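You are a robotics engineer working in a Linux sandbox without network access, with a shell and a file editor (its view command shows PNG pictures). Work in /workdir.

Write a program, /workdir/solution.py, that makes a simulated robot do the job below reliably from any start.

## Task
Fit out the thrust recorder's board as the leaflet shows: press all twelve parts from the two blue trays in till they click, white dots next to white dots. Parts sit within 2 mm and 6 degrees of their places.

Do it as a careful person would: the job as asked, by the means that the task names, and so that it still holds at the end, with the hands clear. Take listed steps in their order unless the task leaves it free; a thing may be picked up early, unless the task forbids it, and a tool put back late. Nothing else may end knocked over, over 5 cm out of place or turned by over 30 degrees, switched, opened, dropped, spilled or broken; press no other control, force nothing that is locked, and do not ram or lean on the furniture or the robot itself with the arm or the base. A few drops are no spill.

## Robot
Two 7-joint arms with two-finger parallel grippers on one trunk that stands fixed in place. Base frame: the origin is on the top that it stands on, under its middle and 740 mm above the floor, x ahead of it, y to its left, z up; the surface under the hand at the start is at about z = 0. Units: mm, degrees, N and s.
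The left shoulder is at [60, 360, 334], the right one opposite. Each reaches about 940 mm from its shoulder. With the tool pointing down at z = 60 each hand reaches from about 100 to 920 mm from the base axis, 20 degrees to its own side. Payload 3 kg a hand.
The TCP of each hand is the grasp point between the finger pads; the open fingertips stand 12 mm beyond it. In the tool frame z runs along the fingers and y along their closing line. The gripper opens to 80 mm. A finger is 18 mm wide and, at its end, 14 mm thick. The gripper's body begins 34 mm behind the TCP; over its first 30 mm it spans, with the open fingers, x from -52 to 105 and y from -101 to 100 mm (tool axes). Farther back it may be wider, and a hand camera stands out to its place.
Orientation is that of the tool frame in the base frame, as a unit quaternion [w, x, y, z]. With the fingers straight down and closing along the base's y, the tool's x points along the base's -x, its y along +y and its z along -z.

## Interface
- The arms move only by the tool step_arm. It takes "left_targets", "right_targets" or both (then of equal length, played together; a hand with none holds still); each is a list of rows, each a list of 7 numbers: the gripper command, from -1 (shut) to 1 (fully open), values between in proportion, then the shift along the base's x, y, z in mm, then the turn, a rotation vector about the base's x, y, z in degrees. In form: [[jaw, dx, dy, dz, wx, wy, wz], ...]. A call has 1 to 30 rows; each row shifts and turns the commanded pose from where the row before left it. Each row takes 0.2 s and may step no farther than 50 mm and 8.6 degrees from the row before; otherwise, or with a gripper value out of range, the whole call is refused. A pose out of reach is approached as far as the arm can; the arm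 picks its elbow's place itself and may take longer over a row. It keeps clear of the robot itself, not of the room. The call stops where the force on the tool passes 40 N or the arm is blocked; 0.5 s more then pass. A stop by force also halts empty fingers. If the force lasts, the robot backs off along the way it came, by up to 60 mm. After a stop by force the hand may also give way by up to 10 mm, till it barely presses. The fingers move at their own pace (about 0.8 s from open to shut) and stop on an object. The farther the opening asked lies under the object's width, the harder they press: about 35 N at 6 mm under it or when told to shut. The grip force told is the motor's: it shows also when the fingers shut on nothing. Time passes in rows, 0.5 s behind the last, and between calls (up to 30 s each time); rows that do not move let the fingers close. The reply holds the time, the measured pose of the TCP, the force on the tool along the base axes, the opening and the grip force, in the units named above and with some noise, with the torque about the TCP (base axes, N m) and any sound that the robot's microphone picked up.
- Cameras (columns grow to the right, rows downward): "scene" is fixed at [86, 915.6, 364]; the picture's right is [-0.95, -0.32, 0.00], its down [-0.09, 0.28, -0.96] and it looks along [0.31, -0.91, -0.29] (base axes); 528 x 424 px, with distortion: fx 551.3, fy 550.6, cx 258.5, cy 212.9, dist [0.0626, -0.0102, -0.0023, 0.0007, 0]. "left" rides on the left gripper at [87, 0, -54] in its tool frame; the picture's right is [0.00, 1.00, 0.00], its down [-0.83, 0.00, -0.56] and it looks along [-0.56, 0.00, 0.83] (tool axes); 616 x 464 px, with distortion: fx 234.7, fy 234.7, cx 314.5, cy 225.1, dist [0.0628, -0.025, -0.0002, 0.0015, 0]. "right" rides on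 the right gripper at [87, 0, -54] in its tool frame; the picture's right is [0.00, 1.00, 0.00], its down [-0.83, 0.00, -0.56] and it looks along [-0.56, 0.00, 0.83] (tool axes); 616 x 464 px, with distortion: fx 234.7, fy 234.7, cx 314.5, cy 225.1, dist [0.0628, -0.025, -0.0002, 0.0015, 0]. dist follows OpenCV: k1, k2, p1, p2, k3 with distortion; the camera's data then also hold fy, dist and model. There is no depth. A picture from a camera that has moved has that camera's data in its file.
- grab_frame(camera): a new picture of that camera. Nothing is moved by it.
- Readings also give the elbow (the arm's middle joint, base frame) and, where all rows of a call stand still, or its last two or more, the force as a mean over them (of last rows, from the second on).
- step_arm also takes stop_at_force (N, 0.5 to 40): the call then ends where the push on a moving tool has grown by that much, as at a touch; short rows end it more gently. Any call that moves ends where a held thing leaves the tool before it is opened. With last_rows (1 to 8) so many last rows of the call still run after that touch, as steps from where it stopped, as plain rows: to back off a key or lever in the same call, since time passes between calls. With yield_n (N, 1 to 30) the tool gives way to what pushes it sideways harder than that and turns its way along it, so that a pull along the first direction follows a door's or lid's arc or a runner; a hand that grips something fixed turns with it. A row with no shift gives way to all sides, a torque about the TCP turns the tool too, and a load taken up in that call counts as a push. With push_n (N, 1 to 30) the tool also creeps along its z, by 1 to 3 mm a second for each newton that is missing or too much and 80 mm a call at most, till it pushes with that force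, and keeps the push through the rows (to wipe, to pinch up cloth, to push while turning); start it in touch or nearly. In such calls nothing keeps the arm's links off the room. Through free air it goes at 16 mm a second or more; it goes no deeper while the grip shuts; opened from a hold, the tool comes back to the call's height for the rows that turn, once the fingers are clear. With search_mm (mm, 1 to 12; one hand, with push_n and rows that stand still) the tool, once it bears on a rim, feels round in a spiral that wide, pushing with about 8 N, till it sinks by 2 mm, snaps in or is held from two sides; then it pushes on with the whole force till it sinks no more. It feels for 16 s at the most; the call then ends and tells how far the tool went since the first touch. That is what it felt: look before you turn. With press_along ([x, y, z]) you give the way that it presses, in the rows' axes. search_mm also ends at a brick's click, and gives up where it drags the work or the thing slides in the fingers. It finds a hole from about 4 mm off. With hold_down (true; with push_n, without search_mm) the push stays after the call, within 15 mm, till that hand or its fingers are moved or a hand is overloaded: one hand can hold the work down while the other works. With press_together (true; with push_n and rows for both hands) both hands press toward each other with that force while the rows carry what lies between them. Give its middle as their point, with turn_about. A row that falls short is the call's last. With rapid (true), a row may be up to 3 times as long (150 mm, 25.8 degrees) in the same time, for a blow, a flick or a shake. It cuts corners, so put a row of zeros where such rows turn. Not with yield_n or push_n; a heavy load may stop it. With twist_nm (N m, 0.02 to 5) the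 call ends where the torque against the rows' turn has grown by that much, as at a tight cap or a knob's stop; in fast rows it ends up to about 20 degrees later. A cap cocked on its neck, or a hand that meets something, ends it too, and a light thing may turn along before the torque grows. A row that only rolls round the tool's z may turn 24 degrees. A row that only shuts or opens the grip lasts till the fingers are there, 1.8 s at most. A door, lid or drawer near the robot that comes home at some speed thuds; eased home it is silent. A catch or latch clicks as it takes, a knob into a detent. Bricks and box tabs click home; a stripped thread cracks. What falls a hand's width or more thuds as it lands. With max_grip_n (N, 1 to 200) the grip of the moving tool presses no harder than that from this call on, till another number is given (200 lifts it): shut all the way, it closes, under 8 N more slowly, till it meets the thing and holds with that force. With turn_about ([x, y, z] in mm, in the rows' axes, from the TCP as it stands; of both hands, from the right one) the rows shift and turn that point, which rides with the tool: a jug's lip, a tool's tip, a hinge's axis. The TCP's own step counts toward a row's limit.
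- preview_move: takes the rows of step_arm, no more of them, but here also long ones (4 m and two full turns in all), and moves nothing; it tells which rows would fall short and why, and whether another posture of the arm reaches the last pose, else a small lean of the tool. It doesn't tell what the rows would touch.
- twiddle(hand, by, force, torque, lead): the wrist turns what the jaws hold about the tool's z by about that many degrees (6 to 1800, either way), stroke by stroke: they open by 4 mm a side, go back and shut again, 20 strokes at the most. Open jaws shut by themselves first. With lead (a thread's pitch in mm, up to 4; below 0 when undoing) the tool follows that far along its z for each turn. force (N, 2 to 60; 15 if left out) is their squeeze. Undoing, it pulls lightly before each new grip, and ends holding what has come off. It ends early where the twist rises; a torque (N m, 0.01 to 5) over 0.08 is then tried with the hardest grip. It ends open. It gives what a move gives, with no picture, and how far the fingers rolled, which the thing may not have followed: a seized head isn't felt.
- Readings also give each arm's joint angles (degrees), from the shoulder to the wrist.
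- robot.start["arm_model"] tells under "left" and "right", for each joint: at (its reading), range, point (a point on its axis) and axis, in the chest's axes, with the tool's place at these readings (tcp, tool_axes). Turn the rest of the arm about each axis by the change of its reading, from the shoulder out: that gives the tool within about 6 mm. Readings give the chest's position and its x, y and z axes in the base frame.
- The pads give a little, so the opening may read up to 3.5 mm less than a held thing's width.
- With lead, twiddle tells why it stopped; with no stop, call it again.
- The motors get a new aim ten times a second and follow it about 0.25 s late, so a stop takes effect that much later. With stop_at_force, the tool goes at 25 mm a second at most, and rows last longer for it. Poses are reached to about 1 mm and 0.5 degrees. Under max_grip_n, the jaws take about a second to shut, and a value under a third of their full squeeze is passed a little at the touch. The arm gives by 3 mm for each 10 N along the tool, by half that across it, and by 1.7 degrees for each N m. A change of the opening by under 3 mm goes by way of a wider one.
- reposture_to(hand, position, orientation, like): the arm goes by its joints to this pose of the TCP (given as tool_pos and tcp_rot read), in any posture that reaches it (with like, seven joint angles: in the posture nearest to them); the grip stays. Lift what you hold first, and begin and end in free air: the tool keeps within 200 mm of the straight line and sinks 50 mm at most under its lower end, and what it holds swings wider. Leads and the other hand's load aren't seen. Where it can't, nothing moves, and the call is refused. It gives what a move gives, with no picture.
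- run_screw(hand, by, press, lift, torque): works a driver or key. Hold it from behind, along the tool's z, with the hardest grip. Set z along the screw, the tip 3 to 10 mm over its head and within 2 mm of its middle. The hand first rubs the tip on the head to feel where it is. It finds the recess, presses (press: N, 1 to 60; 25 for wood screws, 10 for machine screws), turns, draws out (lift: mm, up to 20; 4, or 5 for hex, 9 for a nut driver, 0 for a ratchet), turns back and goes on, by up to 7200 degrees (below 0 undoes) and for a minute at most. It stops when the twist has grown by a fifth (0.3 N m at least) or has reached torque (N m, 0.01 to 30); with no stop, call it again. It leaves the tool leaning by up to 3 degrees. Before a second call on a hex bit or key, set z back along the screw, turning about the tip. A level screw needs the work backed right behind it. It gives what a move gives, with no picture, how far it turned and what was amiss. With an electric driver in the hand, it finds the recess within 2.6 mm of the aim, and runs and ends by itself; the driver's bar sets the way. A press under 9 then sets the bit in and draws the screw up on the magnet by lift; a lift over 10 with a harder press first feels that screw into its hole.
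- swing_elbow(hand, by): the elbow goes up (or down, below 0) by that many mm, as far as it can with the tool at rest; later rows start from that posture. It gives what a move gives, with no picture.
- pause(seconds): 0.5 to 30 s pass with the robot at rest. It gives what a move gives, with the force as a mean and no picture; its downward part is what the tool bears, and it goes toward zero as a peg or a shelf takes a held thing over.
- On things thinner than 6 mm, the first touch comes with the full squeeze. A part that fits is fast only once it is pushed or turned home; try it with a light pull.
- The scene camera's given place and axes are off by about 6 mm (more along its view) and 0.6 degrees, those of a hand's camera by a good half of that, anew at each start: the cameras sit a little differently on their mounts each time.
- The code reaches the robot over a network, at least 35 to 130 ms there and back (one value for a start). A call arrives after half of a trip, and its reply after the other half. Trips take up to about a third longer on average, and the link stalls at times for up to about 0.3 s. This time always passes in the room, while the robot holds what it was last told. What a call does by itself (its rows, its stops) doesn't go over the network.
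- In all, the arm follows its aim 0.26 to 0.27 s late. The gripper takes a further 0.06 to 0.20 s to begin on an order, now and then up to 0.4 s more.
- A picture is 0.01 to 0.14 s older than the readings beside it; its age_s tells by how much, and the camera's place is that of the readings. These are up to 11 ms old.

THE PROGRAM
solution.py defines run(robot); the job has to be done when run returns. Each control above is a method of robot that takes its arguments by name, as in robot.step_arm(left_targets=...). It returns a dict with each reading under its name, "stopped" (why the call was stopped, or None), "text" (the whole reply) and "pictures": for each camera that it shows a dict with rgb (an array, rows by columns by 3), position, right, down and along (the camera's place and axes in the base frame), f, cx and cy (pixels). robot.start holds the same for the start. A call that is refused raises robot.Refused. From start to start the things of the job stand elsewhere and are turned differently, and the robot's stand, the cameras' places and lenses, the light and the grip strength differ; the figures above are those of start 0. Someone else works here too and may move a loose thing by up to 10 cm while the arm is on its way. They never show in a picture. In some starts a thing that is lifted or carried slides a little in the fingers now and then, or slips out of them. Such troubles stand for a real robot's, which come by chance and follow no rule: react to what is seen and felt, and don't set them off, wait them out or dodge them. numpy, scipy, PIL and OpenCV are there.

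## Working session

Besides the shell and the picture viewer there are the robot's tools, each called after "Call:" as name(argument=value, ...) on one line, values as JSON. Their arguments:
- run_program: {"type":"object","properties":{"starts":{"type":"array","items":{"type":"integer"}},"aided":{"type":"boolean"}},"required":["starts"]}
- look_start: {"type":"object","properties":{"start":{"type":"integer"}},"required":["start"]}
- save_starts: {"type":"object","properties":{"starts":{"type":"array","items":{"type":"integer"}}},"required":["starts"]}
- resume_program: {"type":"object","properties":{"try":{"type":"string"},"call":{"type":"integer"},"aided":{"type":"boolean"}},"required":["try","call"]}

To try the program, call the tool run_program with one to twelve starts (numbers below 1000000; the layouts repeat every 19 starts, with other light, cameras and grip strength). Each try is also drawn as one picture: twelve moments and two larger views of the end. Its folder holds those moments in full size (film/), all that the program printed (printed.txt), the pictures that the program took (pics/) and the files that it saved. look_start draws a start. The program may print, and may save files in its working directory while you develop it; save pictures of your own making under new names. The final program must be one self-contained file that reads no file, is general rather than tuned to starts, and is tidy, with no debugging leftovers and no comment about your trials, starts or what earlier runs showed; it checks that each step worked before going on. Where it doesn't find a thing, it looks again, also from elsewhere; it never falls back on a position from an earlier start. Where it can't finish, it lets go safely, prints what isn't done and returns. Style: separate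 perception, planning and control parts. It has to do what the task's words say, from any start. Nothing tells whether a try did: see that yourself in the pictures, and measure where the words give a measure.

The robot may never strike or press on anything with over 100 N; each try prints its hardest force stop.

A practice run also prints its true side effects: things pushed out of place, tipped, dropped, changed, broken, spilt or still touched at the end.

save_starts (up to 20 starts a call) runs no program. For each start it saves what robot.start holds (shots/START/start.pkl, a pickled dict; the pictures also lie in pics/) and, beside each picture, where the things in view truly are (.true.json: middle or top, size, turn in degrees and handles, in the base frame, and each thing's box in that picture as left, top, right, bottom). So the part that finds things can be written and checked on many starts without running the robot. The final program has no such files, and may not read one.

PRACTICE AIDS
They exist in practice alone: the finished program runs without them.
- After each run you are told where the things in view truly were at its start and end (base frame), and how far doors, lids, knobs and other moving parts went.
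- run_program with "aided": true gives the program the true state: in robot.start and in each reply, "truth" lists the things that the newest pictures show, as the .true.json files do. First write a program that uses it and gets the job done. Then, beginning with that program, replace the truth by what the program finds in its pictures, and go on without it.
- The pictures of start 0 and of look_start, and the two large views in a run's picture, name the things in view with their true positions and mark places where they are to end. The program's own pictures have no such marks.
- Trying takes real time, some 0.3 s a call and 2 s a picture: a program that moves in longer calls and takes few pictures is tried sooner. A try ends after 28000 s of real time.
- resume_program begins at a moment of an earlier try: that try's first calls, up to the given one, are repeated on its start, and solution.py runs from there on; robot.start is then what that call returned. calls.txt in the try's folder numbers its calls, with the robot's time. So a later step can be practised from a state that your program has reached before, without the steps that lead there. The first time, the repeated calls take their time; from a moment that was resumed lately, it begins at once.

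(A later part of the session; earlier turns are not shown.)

Call:
run_program(starts=[380,382,384,388,390,391,392,393,394,396,397,398])

```text
start 380: the program ran to its end; ended at 1446 s after 1185 calls; force stops 1, the hardest at 40 N; side effects: none; picture: runs/032_start380/film.png
truly, at the start (base frame, mm): recorder carrier board middle [356.0, 3.0, 18.0], turned -94.0 degrees; blue processor module middle [183.0, 144.0, 6.0], turned 132.0 degrees; green amplifier module middle [452.0, 246.0, 9.0], turned -74.0 degrees; green amplifier module middle [242.0, -242.0, 5.0], turned -92.0 degrees; red current module middle [481.0, -83.0, 6.0], turned 45.0 degrees; purple clock module middle [255.0, 399.0, 6.0], turned 114.0 degrees; teal display module middle [479.0, 103.0, 6.0], turned -38.0 degrees; orange relay middle [471.0, -32.0, 10.0], turned -157.0 degrees; black buzzer middle [492.0, 24.0, 8.0], turned 58.0 degrees; yellow fuse middle [346.0, -340.0, 6.0], turned -39.0 degrees; green terminal plug middle [405.0, -263.0, 10.0], turned -103.0 degrees; green terminal plug middle [383.0, 196.0, 10.0], turned 71.0 degrees; silver menu knob middle [205.0, 29.0, 8.0], turned 47.0 degrees; thrust recorder leaflet middle [615.0, -10.0, 133.0], turned -90.0 degrees; blue module tray middle [365.0, 245.0, 7.0], turned -90.0 degrees; blue parts tray middle [365.0, -265.0, 7.0], turned -90.0 degrees
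truly, at the end (base frame, mm): recorder carrier board middle [356.0, 3.0, 18.0], turned -94.0 degrees; blue processor module middle [361.0, 69.0, 26.0], turned -95.0 degrees; green amplifier module middle [401.0, 23.0, 25.0], turned -94.0 degrees; green amplifier module middle [405.0, 68.0, 25.0], turned -94.0 degrees; red current module middle [398.0, -24.0, 26.0], turned -94.0 degrees; purple clock module middle [357.0, 17.0, 26.0], turned -94.0 degrees; teal display module middle [316.0, 66.0, 25.0], turned -94.0 degrees; orange relay middle [354.0, -27.0, 30.0], turned -94.0 degrees; black buzzer middle [312.0, 13.0, 27.0], turned -93.0 degrees; yellow fuse middle [395.0, -69.0, 28.0], turned 86.0 degrees; green terminal plug middle [350.0, -71.0, 30.0], turned -95.0 degrees; green terminal plug middle [307.0, -68.0, 30.0], turned -94.0 degrees; silver menu knob middle [310.0, -26.0, 32.0], turned 38.0 degrees
POWER: the terminal plug slipped out of the right hand
POWER: the right hand did not get where it was sent (stopped in row 1 (right hand): the held thing left the tool; the commanded pose is now the measured one)
all twelve parts are in

start 382: the program ran to its end; ended at 1259 s after 1082 calls; force stops 1, the hardest at 40 N; side effects: none; picture: runs/032_start382/film.png
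truly, at the start (base frame, mm): recorder carrier board middle [354.0, 6.0, 18.0], turned -91.0 degrees; blue processor module middle [161.0, 285.0, 6.0], turned 35.0 degrees; green amplifier module middle [416.0, 196.0, 9.0], turned 74.0 degrees; green amplifier module middle [308.0, -190.0, 9.0], turned 138.0 degrees; red current module middle [240.0, -232.0, 6.0], turned 94.0 degrees; purple clock module middle [305.0, 403.0, 6.0], turned 153.0 degrees; teal display module middle [527.0, 278.0, 6.0], turned -166.0 degrees; orange relay middle [418.0, -348.0, 14.0], turned -87.0 degrees; black buzzer middle [456.0, 8.0, 8.0], turned -149.0 degrees; yellow fuse middle [365.0, -180.0, 6.0], turned 140.0 degrees; green terminal plug middle [219.0, -121.0, 6.0], turned -125.0 degrees; green terminal plug middle [226.0, -54.0, 6.0], turned -45.0 degrees; silver menu knob middle [475.0, -127.0, 8.0], turned -105.0 degrees; thrust recorder leaflet middle [615.0, -10.0, 133.0], turned -90.0 degrees; blue module tray middle [365.0, 245.0, 7.0], turned -90.0 degrees; blue parts tray middle [361.0, -268.0, 7.0], turned -90.0 degrees
truly, at the end (base frame, mm): recorder carrier board middle [354.0, 6.0, 18.0], turned -90.0 degrees; blue processor module middle [355.0, 73.0, 26.0], turned -90.0 degrees; green amplifier module middle [398.0, 27.0, 26.0], turned -91.0 degrees; green amplifier module middle [399.0, 74.0, 25.0], turned -91.0 degrees; red current module middle [398.0, -18.0, 26.0], turned -90.0 degrees; purple clock module middle [354.0, 20.0, 27.0], turned -90.0 degrees; teal display module middle [311.0, 66.0, 26.0], turned -91.0 degrees; orange relay middle [354.0, -23.0, 30.0], turned -91.0 degrees; black buzzer middle [310.0, 13.0, 27.0], turned -91.0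 degrees; yellow fuse middle [397.0, -65.0, 28.0], turned 90.0 degrees; green terminal plug middle [309.0, -67.0, 30.0], turned -90.0 degrees; green terminal plug middle [353.0, -68.0, 30.0], turned -91.0 degrees; silver menu knob middle [310.0, -26.0, 32.0], turned -71.0 degrees
all twelve parts are in

start 384: the program ran to its end; ended at 1524 s after 1214 calls; force stops 0; side effects: none; picture: runs/032_start384/film.png
truly, at the start (base frame, mm): recorder carrier board middle [365.0, 40.0, 18.0], turned -90.0 degrees; blue processor module middle [193.0, 234.0, 6.0], turned -140.0 degrees; green amplifier module middle [268.0, 385.0, 9.0], turned 90.0 degrees; green amplifier module middle [488.0, -297.0, 5.0], turned 93.0 degrees; red current module middle [409.0, -274.0, 10.0], turned 164.0 degrees; purple clock module middle [297.0, 264.0, 12.0], turned -40.0 degrees; teal display module middle [432.0, 220.0, 10.0], turned -65.0 degrees; orange relay middle [467.0, 128.0, 10.0], turned 34.0 degrees; black buzzer middle [380.0, 173.0, 8.0], turned 66.0 degrees; yellow fuse middle [398.0, -164.0, 6.0], turned 75.0 degrees; green terminal plug middle [389.0, -341.0, 6.0], turned -3.0 degrees; green terminal plug middle [252.0, 146.0, 6.0], turned -97.0 degrees; silver menu knob middle [223.0, -264.0, 8.0], turned 90.0 degrees; thrust recorder leaflet middle [606.0, 20.0, 133.0], turned -90.0 degrees; blue parts tray middle [365.0, -215.0, 7.0], turned -90.0 degrees; yellow duster middle [341.0, -544.0, 17.0]
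truly, at the end (base frame, mm): recorder carrier board middle [365.0, 40.0, 18.0], turned -90.0 degrees; blue processor module middle [365.0, 107.0, 26.0], turned -90.0 degrees; green amplifier module middle [409.0, 63.0, 25.0], turned -90.0 degrees; green amplifier module middle [409.0, 109.0, 25.0], turned -91.0 degrees; red current module middle [409.0, 17.0, 26.0], turned -89.0 degrees; purple clock module middle [365.0, 54.0, 27.0], turned -90.0 degrees; teal display module middle [321.0, 100.0, 26.0], turned -90.0 degrees; orange relay middle [365.0, 10.0, 30.0], turned -90.0 degrees; black buzzer middle [321.0, 46.0, 27.0], turned -92.0 degrees; yellow fuse middle [408.0, -30.0, 28.0], turned 90.0 degrees; green terminal plug middle [364.0, -34.0, 30.0], turned -91.0 degrees; green terminal plug middle [320.0, -34.0, 30.0], turned -91.0 degrees; silver menu knob middle [321.0, 7.0, 32.0], turned 109.0 degrees
all twelve parts are in

start 388: the program ran to its end; ended at 1718 s after 1484 calls; force stops 0; side effects: none; picture: runs/032_start388/film.png
truly, at the start (base frame, mm): recorder carrier board middle [362.0, -73.0, 18.0], turned -94.0 degrees; blue processor module middle [186.0, 6.0, 6.0], turned -170.0 degrees; green amplifier module middle [380.0, 281.0, 9.0], turned -108.0 degrees; green amplifier module middle [280.0, -238.0, 9.0], turned -177.0 degrees; red current module middle [452.0, -415.0, 6.0], turned 56.0 degrees; purple clock module middle [199.0, -143.0, 6.0], turned -53.0 degrees; teal display module middle [107.0, 161.0, 6.0], turned -23.0 degrees; orange relay middle [398.0, -274.0, 14.0], turned 116.0 degrees; black buzzer middle [245.0, 112.0, 12.0], turned 43.0 degrees; yellow fuse middle [220.0, -227.0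, 6.0], turned -80.0 degrees; green terminal plug middle [180.0, -241.0, 6.0], turned 67.0 degrees; green terminal plug middle [176.0, -58.0, 6.0], turned -143.0 degrees; silver menu knob middle [488.0, -365.0, 8.0], turned 175.0 degrees; thrust recorder leaflet middle [563.0, -96.0, 133.0], turned -92.0 degrees; blue parts tray middle [315.0, -315.0, 7.0], turned -90.0 degrees; yellow duster middle [291.0, -644.0, 17.0]
truly, at the end (base frame, mm): recorder carrier board middle [362.0, -73.0, 18.0], turned -94.0 degrees; blue processor module middle [367.0, -7.0, 26.0], turned -94.0 degrees; green amplifier module middle [408.0, -54.0, 25.0], turned -94.0 degrees; green amplifier module middle [411.0, -8.0, 25.0], turned -94.0 degrees; red current module middle [404.0, -99.0, 26.0], turned -94.0 degrees; purple clock module middle [363.0, -59.0, 26.0], turned -94.0 degrees; teal display module middle [323.0, -9.0, 25.0], turned -94.0 degrees; orange relay middle [360.0, -102.0, 30.0], turned -94.0 degrees; black buzzer middle [319.0, -64.0, 27.0], turned -95.0 degrees; yellow fuse middle [401.0, -145.0, 28.0], turned -94.0 degrees; green terminal plug middle [313.0, -143.0, 30.0], turned -94.0 degrees; green terminal plug middle [357.0, -146.0, 30.0], turned -94.0 degrees; silver menu knob middle [316.0, -103.0, 32.0], turned -135.0 degrees
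FUSE: no fuse is to be seen
POWER: the terminal plug slipped out of the left hand
all twelve parts are in

start 390: the program ran to its end; ended at 2594 s after 2461 calls; force stops 0; side effects: none; picture: runs/032_start390/film.png
truly, at the start (base frame, mm): recorder carrier board middle [392.0, -9.0, 18.0], turned -87.0 degrees; blue processor module middle [210.0, 84.0, 6.0], turned 123.0 degrees; green amplifier module middle [256.0, 26.0, 5.0], turned -88.0 degrees; green amplifier module middle [387.0, -353.0, 9.0], turned 147.0 degrees; red current module middle [358.0, -215.0, 10.0], turned 84.0 degrees; purple clock module middle [395.0, 249.0, 10.0], turned -103.0 degrees; teal display module middle [516.0, 289.0, 6.0], turned -28.0 degrees; orange relay middle [289.0, -264.0, 14.0], turned -20.0 degrees; black buzzer middle [293.0, 339.0, 12.0], turned 67.0 degrees; yellow fuse middle [216.0, -193.0, 9.0], turned 10.0 degrees; green terminal plug middle [234.0, -229.0, 6.0], turned -146.0 degrees; green terminal plug middle [275.0, 239.0, 10.0], turned 96.0 degrees; silver menu knob middle [325.0, -172.0, 12.0], turned -168.0 degrees; thrust recorder leaflet middle [615.0, 26.0, 133.0], turned -92.0 degrees; blue module tray middle [365.0, 245.0, 7.0], turned -90.0 degrees; blue parts tray middle [365.0, -265.0, 7.0], turned -90.0 degrees
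truly, at the end (base frame, mm): recorder carrier board middle [392.0, -9.0, 18.0], turned -87.0 degrees; blue processor module middle [388.0, 56.0, 26.0], turned -87.0 degrees; green amplifier module middle [434.0, 16.0, 25.0], turned -86.0 degrees; green amplifier module middle [432.0, 61.0, 25.0], turned -86.0 degrees; red current module middle [437.0, -30.0, 26.0], turned -86.0 degrees; purple clock module middle [391.0, 4.0, 26.0], turned -87.0 degrees; teal display module middle [516.0, 289.0, 6.0], turned -28.0 degrees; orange relay middle [393.0, -40.0, 30.0], turned -87.0 degrees; black buzzer middle [373.0, -50.0, 25.0], turned 106.0 degrees; yellow fuse middle [440.0, -77.0, 28.0], turned 94.0 degrees; green terminal plug middle [234.0, -229.0, 6.0], turned -146.0 degrees; green terminal plug middle [275.0, 239.0, 10.0], turned 96.0 degrees; silver menu knob middle [325.0, -172.0, 12.0], turned -168.0 degrees
BUZZER: the buzzer slipped out of the right hand
BUZZER: the right hand did not get where it was sent (stopped (right hand): the held thing left the tool; the commanded pose is now the measured one)
BUZZER: no buzzer is to be seen
BUZZER: no buzzer is to be seen
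BUZZER: no buzzer is to be seen
BUZZER: no buzzer is to be seen
BUZZER: no buzzer is to be seen
BUZZER: no buzzer is to be seen
BUZZER: no buzzer is to be seen
BUZZER: no buzzer is to be seen
BUZZER: no buzzer is to be seen
BUZZER: no buzzer is to be seen
BUZZER: no buzzer is to be seen
BUZZER: no buzzer is to be seen
BUZZER: no buzzer is to be seen
BUZZER: no buzzer is to be seen
BUZZER: no buzzer is to be seen
BUZZER: no buzzer is to be seen
BUZZER: no buzzer is to be seen
BUZZER: no buzzer is to be seen
giving up on BUZZER
not done: BUZZER, DISPLAY, MOTOR, POWER, MENU

start 391: the program ran to its end; ended at 1184 s after 982 calls; force stops 1, the hardest at 40 N; side effects: none; picture: runs/032_start391/film.png
truly, at the start (base frame, mm): recorder carrier board middle [313.0, 88.0, 18.0], turned -92.0 degrees; blue processor module middle [325.0, 411.0, 10.0], turned -158.0 degrees; green amplifier module middle [243.0, 422.0, 9.0], turned 65.0 degrees; green amplifier module middle [60.0, -192.0, 5.0], turned 71.0 degrees; red current module middle [387.0, -150.0, 10.0], turned 100.0 degrees; purple clock module middle [424.0, 28.0, 6.0], turned 169.0 degrees; teal display module middle [158.0, 220.0, 6.0], turned 66.0 degrees; orange relay middle [161.0, -2.0, 10.0], turned -154.0 degrees; black buzzer middle [331.0, 512.0, 8.0], turned 154.0 degrees; yellow fuse middle [309.0, -83.0, 6.0], turned 160.0 degrees; green terminal plug middle [462.0, -171.0, 6.0], turned -114.0 degrees; silver menu knob middle [368.0, -108.0, 12.0], turned 82.0 degrees; thrust recorder leaflet middle [562.0, 87.0, 133.0], turned -89.0 degrees; blue module tray middle [315.0, 345.0, 7.0], turned -90.0 degrees; blue parts tray middle [315.0, -165.0, 7.0], turned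 -90.0 degrees
truly, at the end (base frame, mm): recorder carrier board middle [313.0, 88.0, 18.0], turned -92.0 degrees; blue processor module middle [315.0, 154.0, 26.0], turned -92.0 degrees; green amplifier module middle [359.0, 155.0, 25.0], turned -92.0 degrees; green amplifier module middle [358.0, 109.0, 25.0], turned -92.0 degrees; red current module middle [356.0, 63.0, 27.0], turned -92.0 degrees; purple clock module middle [313.0, 102.0, 26.0], turned -92.0 degrees; teal display module middle [271.0, 150.0, 26.0], turned -92.0 degrees; orange relay middle [312.0, 58.0, 30.0], turned -92.0 degrees; black buzzer middle [269.0, 95.0, 27.0], turned -94.0 degrees; yellow fuse middle [355.0, 17.0, 29.0], turned 89.0 degrees; green terminal plug middle [267.0, 15.0, 30.0], turned -92.0 degrees; green terminal plug middle [311.0, 14.0, 30.0], turned -93.0 degrees; silver menu knob middle [268.0, 56.0, 32.0], turned 91.0 degrees
all twelve parts are in

start 392: the program ran to its end; ended at 1192 s after 942 calls; force stops 1, the hardest at 40 N; side effects: none; picture: runs/032_start392/film.png
truly, at the start (base frame, mm): recorder carrier board middle [379.0, -60.0, 18.0], turned -87.0 degrees; blue processor module middle [340.0, 277.0, 10.0], turned 41.0 degrees; green amplifier module middle [254.0, -50.0, 5.0], turned 2.0 degrees; green amplifier module middle [390.0, -381.0, 9.0], turned -17.0 degrees; red current module middle [571.0, -309.0, 6.0], turned 3.0 degrees; purple clock module middle [165.0, 105.0, 6.0], turned -167.0 degrees; teal display module middle [156.0, 231.0, 6.0], turned -88.0 degrees; orange relay middle [408.0, -224.0, 14.0], turned -169.0 degrees; black buzzer middle [487.0, 4.0, 8.0], turned -170.0 degrees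; yellow fuse middle [243.0, -396.0, 9.0], turned -174.0 degrees; green terminal plug middle [404.0, -293.0, 10.0], turned 31.0 degrees; green terminal plug middle [282.0, 216.0, 10.0], turned -32.0 degrees; silver menu knob middle [137.0, -212.0, 8.0], turned -4.0 degrees; thrust recorder leaflet middle [615.0, -60.0, 133.0], turned -90.0 degrees; yellow duster middle [341.0, -644.0, 17.0]; blue parts tray middle [365.0, -315.0, 7.0], turned -90.0 degrees
truly, at the end (base frame, mm): recorder carrier board middle [379.0, -60.0, 18.0], turned -87.0 degrees; blue processor module middle [376.0, 6.0, 26.0], turned -87.0 degrees; green amplifier module middle [422.0, -36.0, 25.0], turned -87.0 degrees; green amplifier module middle [419.0, 10.0, 25.0], turned -87.0 degrees; red current module middle [424.0, -81.0, 26.0], turned -87.0 degrees; purple clock module middle [378.0, -46.0, 26.0], turned -87.0 degrees; teal display module middle [332.0, -2.0, 26.0], turned -87.0 degrees; orange relay middle [380.0, -90.0, 30.0], turned -87.0 degrees; black buzzer middle [335.0, -57.0, 27.0], turned -85.0 degrees; yellow fuse middle [427.0, -128.0, 28.0], turned -87.0 degrees; green terminal plug middle [383.0, -135.0, 30.0], turned -87.0 degrees; green terminal plug middle [339.0, -136.0, 30.0], turned -86.0 degrees; silver menu knob middle [337.0, -96.0, 32.0], turned 15.0 degrees
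all twelve parts are in

start 393: the program ran to its end; ended at 1313 s after 1056 calls; force stops 1, the hardest at 40 N; side effects: none; picture: runs/032_start393/film.png
truly, at the start (base frame, mm): recorder carrier board middle [326.0, -45.0, 18.0], turned -89.0 degrees; blue processor module middle [338.0, 108.0, 10.0], turned -147.0 degrees; green amplifier module middle [189.0, -50.0, 5.0], turned -96.0 degrees; green amplifier module middle [328.0, -192.0, 5.0], turned 1.0 degrees; red current module middle [387.0, -283.0, 10.0], turned 39.0 degrees; purple clock module middle [237.0, 351.0, 6.0], turned -58.0 degrees; teal display module middle [279.0, 112.0, 10.0], turned 90.0 degrees; orange relay middle [297.0, -324.0, 14.0], turned 8.0 degrees; yellow fuse middle [447.0, -176.0, 9.0], turned 0.0 degrees; green terminal plug middle [263.0, 220.0, 10.0], turned 67.0 degrees; silver menu knob middle [392.0, -399.0, 12.0], turned 103.0 degrees; thrust recorder leaflet middle [565.0, -60.0, 133.0], turned -90.0 degrees; blue parts tray middle [326.0, -319.0, 7.0], turned -88.0 degrees; blue module tray middle [315.0, 195.0, 7.0], turned -90.0 degrees; yellow duster middle [291.0, -644.0, 17.0]
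truly, at the end (base frame, mm): recorder carrier board middle [326.0, -45.0, 18.0], turned -89.0 degrees; blue processor module middle [325.0, 21.0, 26.0], turned -89.0 degrees; green amplifier module middle [370.0, -22.0, 26.0], turned -89.0 degrees; green amplifier module middle [369.0, 24.0, 25.0], turned -89.0 degrees; red current module middle [370.0, -68.0, 27.0], turned -89.0 degrees; purple clock module middle [326.0, -31.0, 26.0], turned -89.0 degrees; teal display module middle [281.0, 14.0, 26.0], turned -89.0 degrees; orange relay middle [326.0, -75.0, 30.0], turned -89.0 degrees; black buzzer middle [282.0, -40.0, 27.0], turned -90.0 degrees; yellow fuse middle [371.0, -115.0, 28.0], turned 91.0 degrees; green terminal plug middle [283.0, -120.0, 30.0], turned -90.0 degrees; green terminal plug middle [327.0, -119.0, 30.0], turned -90.0 degrees; silver menu knob middle [283.0, -79.0, 32.0], turned 162.0 degrees
POWER: the terminal plug is not seen where it was
all twelve parts are in

start 394: the program ran to its end; ended at 1110 s after 929 calls; force stops 0; side effects: none; picture: runs/032_start394/film.png
truly, at the start (base frame, mm): recorder carrier board middle [365.0, 90.0, 18.0], turned -90.0 degrees; blue processor module middle [207.0, 152.0, 6.0], turned -99.0 degrees; green amplifier module middle [373.0, 344.0, 9.0], turned 22.0 degrees; green amplifier module middle [504.0, -206.0, 5.0], turned 8.0 degrees; red current module middle [368.0, -128.0, 10.0], turned -92.0 degrees; purple clock module middle [201.0, 102.0, 6.0], turned -2.0 degrees; teal display module middle [429.0, 369.0, 10.0], turned 6.0 degrees; orange relay middle [179.0, 2.0, 10.0], turned -33.0 degrees; black buzzer middle [198.0, 374.0, 8.0], turned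 177.0 degrees; yellow fuse middle [472.0, 53.0, 9.0], turned -3.0 degrees; green terminal plug middle [471.0, 129.0, 6.0], turned -28.0 degrees; green terminal plug middle [471.0, 177.0, 6.0], turned 65.0 degrees; silver menu knob middle [221.0, -15.0, 8.0], turned -135.0 degrees; thrust recorder leaflet middle [606.0, 78.0, 133.0], turned -90.0 degrees; blue module tray middle [365.0, 345.0, 7.0], turned -90.0 degrees; blue parts tray middle [365.0, -165.0, 7.0], turned -90.0 degrees
truly, at the end (base frame, mm): recorder carrier board middle [365.0, 90.0, 18.0], turned -90.0 degrees; blue processor module middle [365.0, 157.0, 26.0], turned -90.0 degrees; green amplifier module middle [409.0, 158.0, 25.0], turned -90.0 degrees; green amplifier module middle [409.0, 112.0, 25.0], turned -90.0 degrees; red current module middle [409.0, 66.0, 26.0], turned -90.0 degrees; purple clock module middle [365.0, 105.0, 26.0], turned -90.0 degrees; teal display module middle [321.0, 151.0, 25.0], turned -90.0 degrees; orange relay middle [365.0, 60.0, 31.0], turned -90.0 degrees; black buzzer middle [321.0, 96.0, 27.0], turned -92.0 degrees; yellow fuse middle [409.0, 21.0, 28.0], turned 91.0 degrees; green terminal plug middle [321.0, 16.0, 30.0], turned -90.0 degrees; green terminal plug middle [365.0, 17.0, 30.0], turned -90.0 degrees; silver menu knob middle [321.0, 57.0, 32.0], turned -113.0 degrees
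RELAY: the relay is not seen where it was
all twelve parts are in

start 396: the program ran to its end; ended at 1205 s after 1020 calls; force stops 0; side effects: none; picture: runs/032_start396/film.png
truly, at the start (base frame, mm): recorder carrier board middle [306.0, 101.0, 18.0], turned -87.0 degrees; blue processor module middle [254.0, 330.0, 10.0], turned -45.0 degrees; green amplifier module middle [143.0, 195.0, 5.0], turned -95.0 degrees; green amplifier module middle [219.0, -250.0, 9.0], turned -139.0 degrees; red current module middle [223.0, -84.0, 10.0], turned -3.0 degrees; purple clock module middle [392.0, 433.0, 10.0], turned -46.0 degrees; teal display module middle [258.0, 263.0, 10.0], turned 156.0 degrees; orange relay middle [271.0, -46.0, 10.0], turned 6.0 degrees; black buzzer middle [413.0, 177.0, 8.0], turned 115.0 degrees; yellow fuse middle [185.0, 33.0, 9.0], turned -97.0 degrees; green terminal plug middle [406.0, 33.0, 6.0], turned 124.0 degrees; green terminal plug middle [357.0, 289.0, 10.0], turned -61.0 degrees; silver menu knob middle [375.0, -143.0, 12.0], turned 23.0 degrees; thrust recorder leaflet middle [567.0, 77.0, 133.0], turned -89.0 degrees; blue parts tray middle [311.0, -167.0, 7.0], turned -92.0 degrees; blue module tray middle [315.0, 345.0, 7.0], turned -90.0 degrees
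truly, at the end (base frame, mm): recorder carrier board middle [306.0, 101.0, 18.0], turned -87.0 degrees; blue processor module middle [302.0, 168.0, 26.0], turned -86.0 degrees; green amplifier module middle [348.0, 125.0, 25.0], turned -86.0 degrees; green amplifier module middle [346.0, 171.0, 25.0], turned -87.0 degrees; red current module middle [351.0, 80.0, 27.0], turned -87.0 degrees; purple clock module middle [305.0, 115.0, 26.0], turned -87.0 degrees; teal display module middle [258.0, 159.0, 25.0], turned -87.0 degrees; orange relay middle [307.0, 72.0, 30.0], turned -87.0 degrees; black buzzer middle [262.0, 105.0, 27.0], turned -86.0 degrees; yellow fuse middle [354.0, 34.0, 28.0], turned -87.0 degrees; green terminal plug middle [266.0, 24.0, 30.0], turned -86.0 degrees; green terminal plug middle [310.0, 27.0, 30.0], turned -87.0 degrees; silver menu knob middle [264.0, 66.0, 32.0], turned 54.0 degrees
all twelve parts are in

start 397: the program ran to its end; ended at 1296 s after 1068 calls; force stops 0; side effects: none; picture: runs/032_start397/film.png
truly, at the start (base frame, mm): recorder carrier board middle [292.0, -79.0, 18.0], turned -159.0 degrees; blue processor module middle [305.0, 287.0, 10.0], turned -21.0 degrees; green amplifier module middle [378.0, 119.0, 9.0], turned 142.0 degrees; green amplifier module middle [287.0, -230.0, 9.0], turned 167.0 degrees; red current module middle [225.0, -392.0, 10.0], turned -142.0 degrees; purple clock module middle [306.0, 246.0, 10.0], turned -176.0 degrees; teal display module middle [184.0, 85.0, 6.0], turned 66.0 degrees; orange relay middle [404.0, -459.0, 10.0], turned -151.0 degrees; black buzzer middle [263.0, 181.0, 12.0], turned 11.0 degrees; yellow fuse middle [442.0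, -211.0, 9.0], turned -24.0 degrees; green terminal plug middle [324.0, -441.0, 6.0], turned 94.0 degrees; green terminal plug middle [426.0, 72.0, 6.0], turned 28.0 degrees; silver menu knob middle [237.0, -223.0, 12.0], turned -92.0 degrees; thrust recorder leaflet middle [565.0, -60.0, 133.0], turned -90.0 degrees; blue parts tray middle [315.0, -315.0, 7.0], turned -90.0 degrees
truly, at the end (base frame, mm): recorder carrier board middle [292.0, -79.0, 18.0], turned -159.0 degrees; blue processor module middle [354.0, -56.0, 26.0], turned -159.0 degrees; green amplifier module middle [327.0, -113.0, 25.0], turned -160.0 degrees; green amplifier module middle [371.0, -97.0, 25.0], turned -160.0 degrees; red current module middle [284.0, -129.0, 26.0], turned -159.0 degrees; purple clock module middle [304.0, -75.0, 26.0], turned -160.0 degrees; teal display module middle [332.0, -17.0, 25.0], turned -159.0 degrees; orange relay middle [264.0, -90.0, 30.0], turned -160.0 degrees; black buzzer middle [282.0, -36.0, 27.0], turned -159.0 degrees; yellow fuse middle [242.0, -145.0, 28.0], turned -160.0 degrees; green terminal plug middle [223.0, -105.0, 30.0], turned -159.0 degrees; green terminal plug middle [207.0, -64.0, 30.0], turned -158.0 degrees; silver menu knob middle [245.0, -50.0, 32.0], turned -92.0 degrees
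all twelve parts are in

start 398: the program ran to its end; ended at 1477 s after 1165 calls; force stops 0; side effects: none; picture: runs/032_start398/film.png
truly, at the start (base frame, mm): recorder carrier board middle [394.0, 240.0, 18.0], turned -106.0 degrees; blue processor module middle [500.0, 499.0, 6.0], turned 90.0 degrees; green amplifier module middle [522.0, 567.0, 5.0], turned 100.0 degrees; red current module middle [330.0, -29.0, 10.0], turned 46.0 degrees; purple clock module middle [352.0, 562.0, 10.0], turned -158.0 degrees; teal display module middle [373.0, 485.0, 10.0], turned 26.0 degrees; orange relay middle [379.0, -11.0, 14.0], turned 93.0 degrees; black buzzer middle [125.0, 506.0, 8.0], turned 106.0 degrees; yellow fuse middle [267.0, 233.0, 9.0], turned 121.0 degrees; green terminal plug middle [316.0, -114.0, 10.0], turned 100.0 degrees; green terminal plug middle [244.0, 493.0, 10.0], turned -68.0 degrees; silver menu knob middle [235.0, 273.0, 8.0], turned 73.0 degrees; thrust recorder leaflet middle [615.0, 240.0, 133.0], turned -90.0 degrees; blue parts tray middle [353.0, -23.0, 7.0], turned -93.0 degrees; blue module tray middle [365.0, 495.0, 7.0], turned -90.0 degrees; teal junior t-shirt middle [366.0, 800.0, 38.0]
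truly, at the end (base frame, mm): recorder carrier board middle [394.0, 240.0, 18.0], turned -106.0 degrees; blue processor module middle [412.0, 303.0, 26.0], turned -106.0 degrees; green amplifier module middle [443.0, 249.0, 25.0], turned -106.0 degrees; green amplifier module middle [455.0, 294.0, 26.0], turned -106.0 degrees; red current module middle [430.0, 205.0, 26.0], turned -106.0 degrees; purple clock module middle [398.0, 253.0, 26.0], turned -106.0 degrees; teal display module middle [368.0, 309.0, 26.0], turned -106.0 degrees; orange relay middle [386.0, 211.0, 30.0], turned -106.0 degrees; black buzzer middle [354.0, 258.0, 27.0], turned -107.0 degrees; yellow fuse middle [418.0, 161.0, 28.0], turned 75.0 degrees; green terminal plug middle [374.0, 169.0, 30.0], turned -105.0 degrees; green terminal plug middle [332.0, 180.0, 30.0], turned -106.0 degrees; silver menu knob middle [343.0, 220.0, 32.0], turned 65.0 degrees
FUSE: the fuse is not seen where it was
CLOCK: the clock module does not go in as it is held
all twelve parts are in
```

```bash
cd /workdir; cp -r src src032; ls runs/032_start390 | head -20; ls runs/032_start390/pics | wc -l; for s in 380 382 391 392 393; do echo == $s; grep -n -i "passed\|force on the tool" runs/032_start$s/calls.txt | cut -c1-300 | head -3; done; head -c 1500 runs/032_start390/calls.txt
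```

```text
calls.txt
film
film.png
pics
printed.txt
solution.py
940
== 380
== 382
== 391
== 392
== 393
1 1.6 s step_arm
2 2.6 s step_arm
3 3.8 s step_arm
4 5.6 s reposture_to
5 5.7 s preview_move
6 6.9 s step_arm
7 8.7 s reposture_to
8 8.7 s preview_move
9 9.9 s step_arm
10 12.0 s reposture_to
11 12.1 s preview_move
12 13.3 s step_arm
13 13.3 s grab_frame
14 15.6 s reposture_to
15 15.7 s preview_move
16 16.9 s step_arm
17 18.9 s reposture_to
18 19.0 s preview_move
19 20.2 s step_arm
20 20.2 s grab_frame
21 25.7 s reposture_to
22 25.7 s preview_move
23 26.9 s step_arm
24 28.1 s step_arm
25 28.2 s grab_frame
26 28.3 s preview_move
27 30.3 s step_arm
28 31.5 s step_arm
29 31.5 s grab_frame
30 31.6 s preview_move
31 32.8 s step_arm
32 34.6 s reposture_to
33 34.6 s preview_move
34 35.8 s step_arm
35 35.9 s grab_frame
36 36.0 s preview_move
37 38.2 s step_arm
38 38.2 s grab_frame
39 38.4 s preview_move
40 39.5 s step_arm
41 41.1 s reposture_to
42 41.1 s preview_move
43 42.4 s step_arm
44 42.4 s grab_frame
45 42.5 s preview_move
46 44.7 s step_arm
47 44.8 s grab_frame
48 46.4 s step_arm
49 46.5 s preview_move
50 47.9 s step_arm
51 49.0 s step_arm
52 52.6 s step_arm
53 53.6 s step_arm
54 55.4 s step_arm
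55 61.0 s preview_move
56 62.2 s step_arm
57 65.0 s reposture_to
58 65.1 s preview_move
59 66.3 s step_arm
60 68.9 s reposture_to
61 68.9 s preview_move
62 70.1 s step_arm
63 70.2 s grab_frame
64 70.3 s preview_move
65 72.5 s step_arm
66 72.5 s grab_frame
67 72.7 s preview_move
68 73.8 s step_arm
69 76.4 s reposture_to
70 76.5 s preview_move
71 77.7 s step_arm
72 77.8 s grab_frame
73 7
```

```bash
cd /workdir; cat src/g_survey.py src/s_scout.py
```

```text
# ======================================================================================================================
# Perception: the whole table
# ======================================================================================================================

LOOKALIKES = (  # the kinds that look alike from afar, their colours, and how many parts of them there are
    ((DISPLAY,), ('teal',), 1), ((PROCESSOR,), ('blue',), 1), ((CLOCK,), ('purple',), 1), ((CURRENT,), ('red',), 1),
    ((AMPLIFIER, PLUG), ('green',), 4), ((RELAY,), ('orange',), 1), ((FUSE,), ('yellow',), 1),
    ((KNOB, BUZZER), ('cap', 'black'), 2))


def disc(radius):
    kernel = cv2.getStructuringElement(cv2.MORPH_ELLIPSE, (2 * int(radius) + 1,) * 2).astype(np.float32)
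    return kernel / kernel.sum()


def shrink(mask, radius):
    return ~grow(~mask, radius)


def blobs(mask, least):
    """The connected pieces of a mask that have at least so many pixels, the largest first."""
    _, labels, stats, _ = cv2.connectedComponentsWithStats(mask.astype(np.uint8))
    areas = stats[1:, cv2.CC_STAT_AREA]
    return [labels == k + 1 for k in np.argsort(-areas) if areas[k] >= least]


class Overview:
    """Views of the whole table from above, laid out on one chart."""

    def __init__(self, views, board):
        self.board, self.levels = board, {}
        self.views = [in_plain_light(view, view.outline(BOARD_BASE, board)) for view in views]
        self.chart = Chart([10, board.p[1] - 850], [680, board.p[1] + 850], 1.5)
        self.wood, self.tray = ([PAINTS[name].likelihood(view.rgb) for view in self.views] for name in ('wood', 'tray'))

    def layers(self, images, z):
        """An image for each view, projected on a level; and for each how much it counts, more when seen from above."""
        if z not in self.levels:
            grid = self.chart.grid(z)
            self.levels[z] = ([view.project(grid).astype(np.float32) for view in self.views], np.float32(
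                [view.sees(grid) * (view.camera.p[2] / np.linalg.norm(grid - view.camera.p, axis=2)) ** 10
                 for view in self.views]))
        maps, weights = self.levels[z]
        return np.array([cv2.remap(np.float32(image), pixels, None, cv2.INTER_LINEAR)
                         for image, pixels in zip(images, maps)]), weights

    def merged(self, images, z):
        layers, weights = self.layers(images, z)
        return (layers * weights).sum(0) / (weights.sum(0) + 1e-9)

    def covered_by(self, shape, pose, z):
        return self.merged([view.outline(shape, pose) for view in self.views], z) > .15

    def footprint(self, shape, pose):
        mask = np.zeros(self.chart.size, np.uint8)
        for low, high in zip(shape.low, shape.high):
            corners = pose(rectangle((low + high) / 2, X * (high - low) / 2, Y * (high - low) / 2))
            cv2.fillConvexPoly(mask, np.round(self.chart.pixels(corners)).astype(np.int32), 1)
        return mask > 0

    def find_trays(self):
        mask = self.merged([tray > wood + .5 for tray, wood in zip(self.tray, self.wood)], 10) > .5
        trays = []
        for blob in blobs(grow(shrink(shrink(grow(mask, 3), 3), 12), 12), 10000)[:2]:
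            middle, _, yaw = cv2.minAreaRect(np.argwhere(blob)[:, ::-1].astype(np.float32))
            pose = Pose(self.chart.places(middle), rot(Z * yaw))
            near = sorted(self.views, key=lambda view: norm(view.camera.p - pose.p))[:2]
            trays.append(align([Patch(view, TRAY, pose) for view in near], pose, np.array([5, 5, .1, .01, .01, 2]),
                               (2., 2., 1., 1., 0., 0.)))
        return trays

    def find_leaflet(self):
        """The middle of the leaflet's lower edge: where a white strip of its width borders on something else."""
        colours = [np.moveaxis(view.rgb, -1, 0) for view in self.views]
        white = self.merged([(.61 * red < blue) & (blue < 1.1 * red) & (green > .4) for red, green, blue in colours], 0)
        half = int(LEAFLET_WIDTH / 2 / self.chart.pitch)
        pattern = np.zeros((2 * half + 41, 161), np.float32)
        pattern[8:-8, 74:90] = -1
        pattern[20:-20, 80:90] = 1
        found, white = [], np.pad(white, ((0, 0), (0, 70)))
        for yaw in np.arange(-25, 25.1, .5):
            turned = cv2.warpAffine(pattern, cv2.getRotationMatrix2D((80, half + 20), -yaw, 1), pattern.shape[::-1])
            _, score, _, corner = cv2.minMaxLoc(cv2.matchTemplate(white, turned, cv2.TM_CCORR))
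            found.append((score, Pose(self.chart.places(np.add(corner, (79.5, half + 20))), rot(Z * yaw))))
        return max(found, key=first)[1]

    def find_table(self):
        """Between which y the table is seen."""
        rows = np.flatnonzero((self.merged([wood > .3 for wood in self.wood], 0) > .5).sum(1) > 60)
        return self.chart.low[1] + self.chart.pitch * rows[[0, -1]]

    def find_clutter(self, known):
        """Where bulky things stand that are none of the known ones; and the same with their thin ends."""
        strange = (self.merged([wood < .3 for wood in self.wood], 0) > .4) & ~known
        strange = shrink(grow(strange, 2), 2)
        bulk = grow(shrink(strange, 12), 12)
        whole = bulk
        for _ in range(12):
            whole = grow(whole, 2) & strange
        return bulk, whole

    def find_parts(self, weight, known, seated):
        """For each group of lookalikes, the places where one may lie: (evidence, kinds, place, is among the likeliest).

        `weight` tells for each place how likely a loose part is there.
        """
        clues = [Evidence(Patch(view, DECK, Pose(view.camera.p * FLAT[:3]), 1000), known) for view in self.views]
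        in_the_open = cv2.filter2D(self.merged([clue.ground > .3 for clue in clues], 10), -1, disc(22))
        weight = weight * np.clip(4 * in_the_open - 1.8, 0, 1) * np.clip(10 * self.levels[10][1].sum(0), 0, 1)
        found, free = [], weight > 0
        for kinds, colours, count in LOOKALIKES:
            count -= sum(socket.kind in kinds for socket in seated)
            if count <= 0:
                continue
            odds = [np.max([clue.of(name) for name in colours], axis=0).clip(0, 4) for clue in clues]
            evidence = self.merged(odds, 10)
            radius = max(kind.radius for kind in kinds) / self.chart.pitch
            inner, wide = (cv2.filter2D(evidence * free, -1, disc(share * radius)) for share in (.85, 1.8))
            score = np.float32(blur(inner - wide, 2.) * weight * free)
            for rank in range(count + 3):
                _, strength, _, pixel = cv2.minMaxLoc(score)
                distance = np.hypot(*(np.indices(score.shape) - np.reshape(pixel[::-1], (2, 1, 1))))
                score[distance < radius] = 0
                free &= (distance > .9 * radius) | (rank >= count)
                found.append((strength, kinds, self.chart.places(pixel, 10), rank < count))
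        return found

    def find_stands(self, tray):
        """Which slotted stands a tray has, and how they are turned: the choice that lies on the darkest places."""
        dark = self.merged([np.clip(1 - view.rgb[..., 2] / PAINTS['tray'].colour[2], 0, .3) for view in self.views], 10)
        choices = [(stands, tray @ Pose(R=rot(Z * turn))) for stands in TRAY_STANDS for turn in (0, 90)]

        def darkness(choice):
            under = self.footprint(*choice)
            return dark[under].mean() - dark[grow(under, 7) & ~grow(under, 4)].mean()

        return max(choices, key=darkness)


# ======================================================================================================================
# Control: looking about
# ======================================================================================================================

class Scout:
    """Takes the cameras to where they are needed and keeps the scene up to date."""

    SURE_LIKENESS, LEAST_LIKENESS = .32, .2

    def __init__(self, hands, scene):
        self.hands, self.scene = hands, scene
        self.has_bearings, self.missed_at = False, []
        self.search_shifts, self.survey_shifts = (itertools.cycle(VIEW_SHIFTS) for _ in range(2))

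    def view_from(self, hand, poses):
        """A view from the first of the poses that the hand can get to, in a list; an empty one if it gets to none."""
        for pose in poses:
            if self.hands.reaches(hand, pose) and self.hands.try_travel(self.hands.engage(hand), pose, room=4.):
                return [self.hands.arms[hand].look()]
        return []

    def views_from_above(self, places):
        """Views from above places (y, x): first by the hand at work, then by the other; each from the middle out."""
        side = side_of(self.hands.active)
        return [view for y, x in sorted(places, key=lambda place: (side * place[0] <= 0, abs(place[0])))
                for view in self.view_from('left' if y > 0 else 'right', overhead_poses(y, x))]

    def views_round_board(self, hand, count=None):
        """Close views of the board from all sides, or from so many."""
        sides = calibration_poses(hand, self.scene.board)[:count]
        return [view for poses in sides for view in self.view_from(hand, poses)]

    def plain(self, view):
        return in_plain_light(view, view.outline(BOARD_BASE, self.scene.board))

    def look_at(self, place, misfit, hands):
        """A close view of a place, from the direction with the least misfit that a hand can manage; or None."""
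        tools = {hand: self.hands.arms[hand].pose for hand in hands}
        liked = min(hands, key=lambda hand: easiest_strain(hand, place) + .5 * (hand != self.hands.active))
        for hand, pose in itertools.islice(close_poses(self.scene, tools, place, misfit, liked), 60):
            for view in self.view_from(hand, [pose]):
                return self.plain(view)
        return None

    def spot_board(self, views):
        """Searches views from above for the board; tells whether one shows it clearly."""
        likeness, board = max((search_board(view, self.scene.seated) for view in views), key=first, default=(0, None))
        if likeness > (self.LEAST_LIKENESS + self.SURE_LIKENESS) / 2:
            self.scene.board = board
        return likeness > self.SURE_LIKENESS

    def get_bearings(self):
        """Finds the board and the leaflet, and by the board each camera's true place on its hand."""
        self.scene.board, views = None, []
        for places in search_places(next(self.search_shifts)):
            views += self.views_from_above(places)
            if self.spot_board(views):
                break
        if self.scene.board is None:
            raise Setback('the board is nowhere to be seen')
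        self.scene.note_leaflet(Overview(views, self.scene.board), np.array([15, 28, 15]))
        self.scene.note_room(self.scene.board.p[1] - 600, self.scene.board.p[1] + 600)
        for hand in (self.hands.active, other_hand(self.hands.active)):
            self.calibrate(hand)
        self.has_bearings = True

    def calibrate(self, hand):
        arm = self.hands.arms[hand]
        for _ in range(3):
            views = self.views_round_board(hand)
            table_z = self.feel_table_height(arm)
            if len(views) >= 3 and abs(table_z) < 3:
                eye, board, misfit = calibrate(views, arm.eye, self.scene.board.at_height(table_z))
                if misfit < 2:
                    arm.eye, arm.table_z, self.scene.board = eye, board.p[2], board
                    return
            self.spot_board(self.view_from(hand, overhead_poses(self.scene.board.p[1])))
        raise Setback(f'the views of the {hand} camera do not agree')

    def feel_table_height(self, arm):
        """The table's height as this arm has it, by a light touch on the empty socket in the middle of the board."""
        socket = min(SOCKETS, key=lambda socket: norm(socket.seat.p))
        arm.set_opening(0)
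        for tool in pushing_tools(self.scene, socket, arm.name, SOCKET_Z):
            if self.hands.try_travel(arm, *way_down(tool)):
                arm.follow(approach(tool)[:1], 15.)
                arm.feel(-22 * Z, 3., 1.2)
                arm.play(arm.still(2))
                height = arm.pose.p[2] - FINGER_REACH - SOCKET_Z
                arm.leave()
                return height
        return 0.

    def survey(self):
        """Looks the whole table over."""
        views = self.views_from_above(survey_places(self.scene.board.p[1], next(self.survey_shifts)))
        if len(views) < 3:
            raise Setback('the table cannot be surveyed')
        near = sorted(views, key=lambda view: norm(view.camera.p - self.scene.board.p))[:2]
        if not (self.follow_board(near[0]) or self.spot_board(near)):
            self.spot_board(views)
        self.scene.note_all(Overview(views, self.scene.board))

    def follow_board(self, view):
        """Refines the board's pose by a view; tells whether the view shows it about where it was."""
        likeness, board = track_board(view, self.scene.board, self.scene.seated)
        has_moved = norm(self.scene.board.twist_to(board)) >= 3
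        is_there = likeness > (self.SURE_LIKENESS if has_moved else self.LEAST_LIKENESS)
        if is_there:
            table_z = self.hands.arms[view.hand].table_z
            self.scene.board = fit_board(view, board.at_height(table_z), self.scene.seated)[0]
        return is_there

    def find(self, kind):
        """A loose part of a kind, seen closely. If none is where the survey had one, the table is surveyed anew."""
        def rank(part):
            is_on_board = self.scene.floor_at(part.place) > DECK_Z / 2
            return len(part.kinds) > 2, not part.is_likely, not is_on_board, part.pose is None

        for is_fresh in (False, True):
            if is_fresh:
                self.survey()
                self.scene.allow_for_tumbled(kind)
            for part in sorted(self.scene.parts, key=rank):
                if kind in part.kinds and part in self.scene.parts and not part.views and (is_fresh or part.is_likely):
                    self.examine(part)
                if part.views and part.kind is kind:
                    self.examine_round(part)
                    if part in self.scene.parts:
                        return part
        raise Setback(f'no {kind.name} is to be seen')

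    def examine_round(self, part):
        """Looks closely at whatever lies so near a part that the fingers could meet it."""
        for other in list(self.scene.parts):
            if self.scene.wants_a_look(other) and other.boxes().gap(part.boxes(), 30) < 25:
                self.examine(other)

    def examine(self, part):
        """Finds what a part is and how it lies, and so for its neighbours. If nothing is there, it is struck off."""
        scene, hands, place = self.scene, list(SHOULDERS), part.place
        taken, views, finding = [], [], None
        while len(taken) < (4 if finding else 2) and len(views) < (2 if finding and finding.margin > .03 else 3):
            view = self.look_at(place, new_angle_on(place, finding, taken), hands)
            if view is None:
                break
            taken, hands, reach = taken + [view], [view.hand], 7 if finding else 10
            better = recognise(part.kinds, views + [view], place, scene.floor_at(place), scene.known(part), reach)
            if better:
                views, finding, place = views + [view], better, better.pose(better.kind.shape.middle)
        if len(views) < 2:
            scene.parts.remove(part)
            return
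        scene.note_part(part, finding, views)
        for other in list(scene.parts):
            if scene.wants_a_look(other) and norm(other.place - part.place) < 70:
                finding = recognise(other.kinds, views, other.place, scene.floor_at(other.place), scene.known())
                if finding:
                    scene.note_part(other, finding, [])

    def confirm(self, part, arm):
        """Makes sure, from just above a part, that it is still there; and finds its pose as this arm has it.

        A part that was missed like this before, and then was found at the same place again, is only hidden from here.
        """
        views = [view for view in part.views if view.hand == arm.name] + [self.plain(arm.look())]
        pose, strength = refit(part.kind, views, part.pose, self.scene.known(part), [2, 2, .3, .1, .1, 2])
        if strength > .5 and norm(pose.p - part.pose.p) < 5:
            part.identify(part.kind, pose, views)
        elif all(norm(part.place - place) > 3 for place in self.missed_at):
            self.missed_at.append(part.place)
            part.forget()
            raise Setback(f'the {part.kind.name} is not seen where it was')

    def check_grip(self, arm, is_sideways=False):
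        """Finds how the held part sits in the hand now. Gives the view, without the part."""
        view, load = arm.look(), arm.load
        load.grip = fit_grip(view.unmasked(), load.kind, load.grip, load.hold.side, is_sideways)
        return view.without(load.kind.shape, view.tool @ load.grip)

    def views_of_offered(self, arm, tool):
        """Takes a hand to just short of where it can take a part from the other. Gives two views on the way."""
        if self.hands.try_travel(arm, tool @ STAND_OFF, tool @ LOOK_CLOSE):
            self.hands.try_hop(arm, tool @ LOOK_ASKANCE, room=3.)
            view = arm.look()
            if arm.try_gliding([[tool @ BACK_OFF, tool @ LOOK_CLOSE]]):
                return [view.unmasked(), arm.look().unmasked()]
        raise Setback(f'the {arm.name} hand cannot get at what the other holds out')

    def shows_seated(self, view, socket):
        pose, known = self.scene.board @ socket.seat, self.scene.known(socket)
        found, strength = refit(socket.kind, [view], pose, known, [2, 2, .3, .1, .1, 3])
        return strength > 0 and self.scene.is_at_seat(socket.kind, found, socket)

    def sees_seated(self, hand, socket, views):
        """Whether one of the views shows a part in its socket. In doubt the hand looks from further sides."""
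        if any(self.shows_seated(view, socket) for view in views):
            return True
        place, taken = self.scene.board(socket.seat.p), views[-1:]
        while len(taken) < 3:
            view = self.look_at(place, new_angle_on(place, None, taken), [hand])
            if view is None:
                break
            self.follow_board(view)
            if self.shows_seated(view, socket):
                return True
            taken.append(view)
        return False

    def views_of_board(self, hand):
        """Finds the board anew, and gives close views of it from two sides."""
        self.spot_board(self.view_from(hand, overhead_poses(self.scene.board.p[1])))
        return [self.plain(view) for view in self.views_round_board(hand, 2) if self.follow_board(view)]
```

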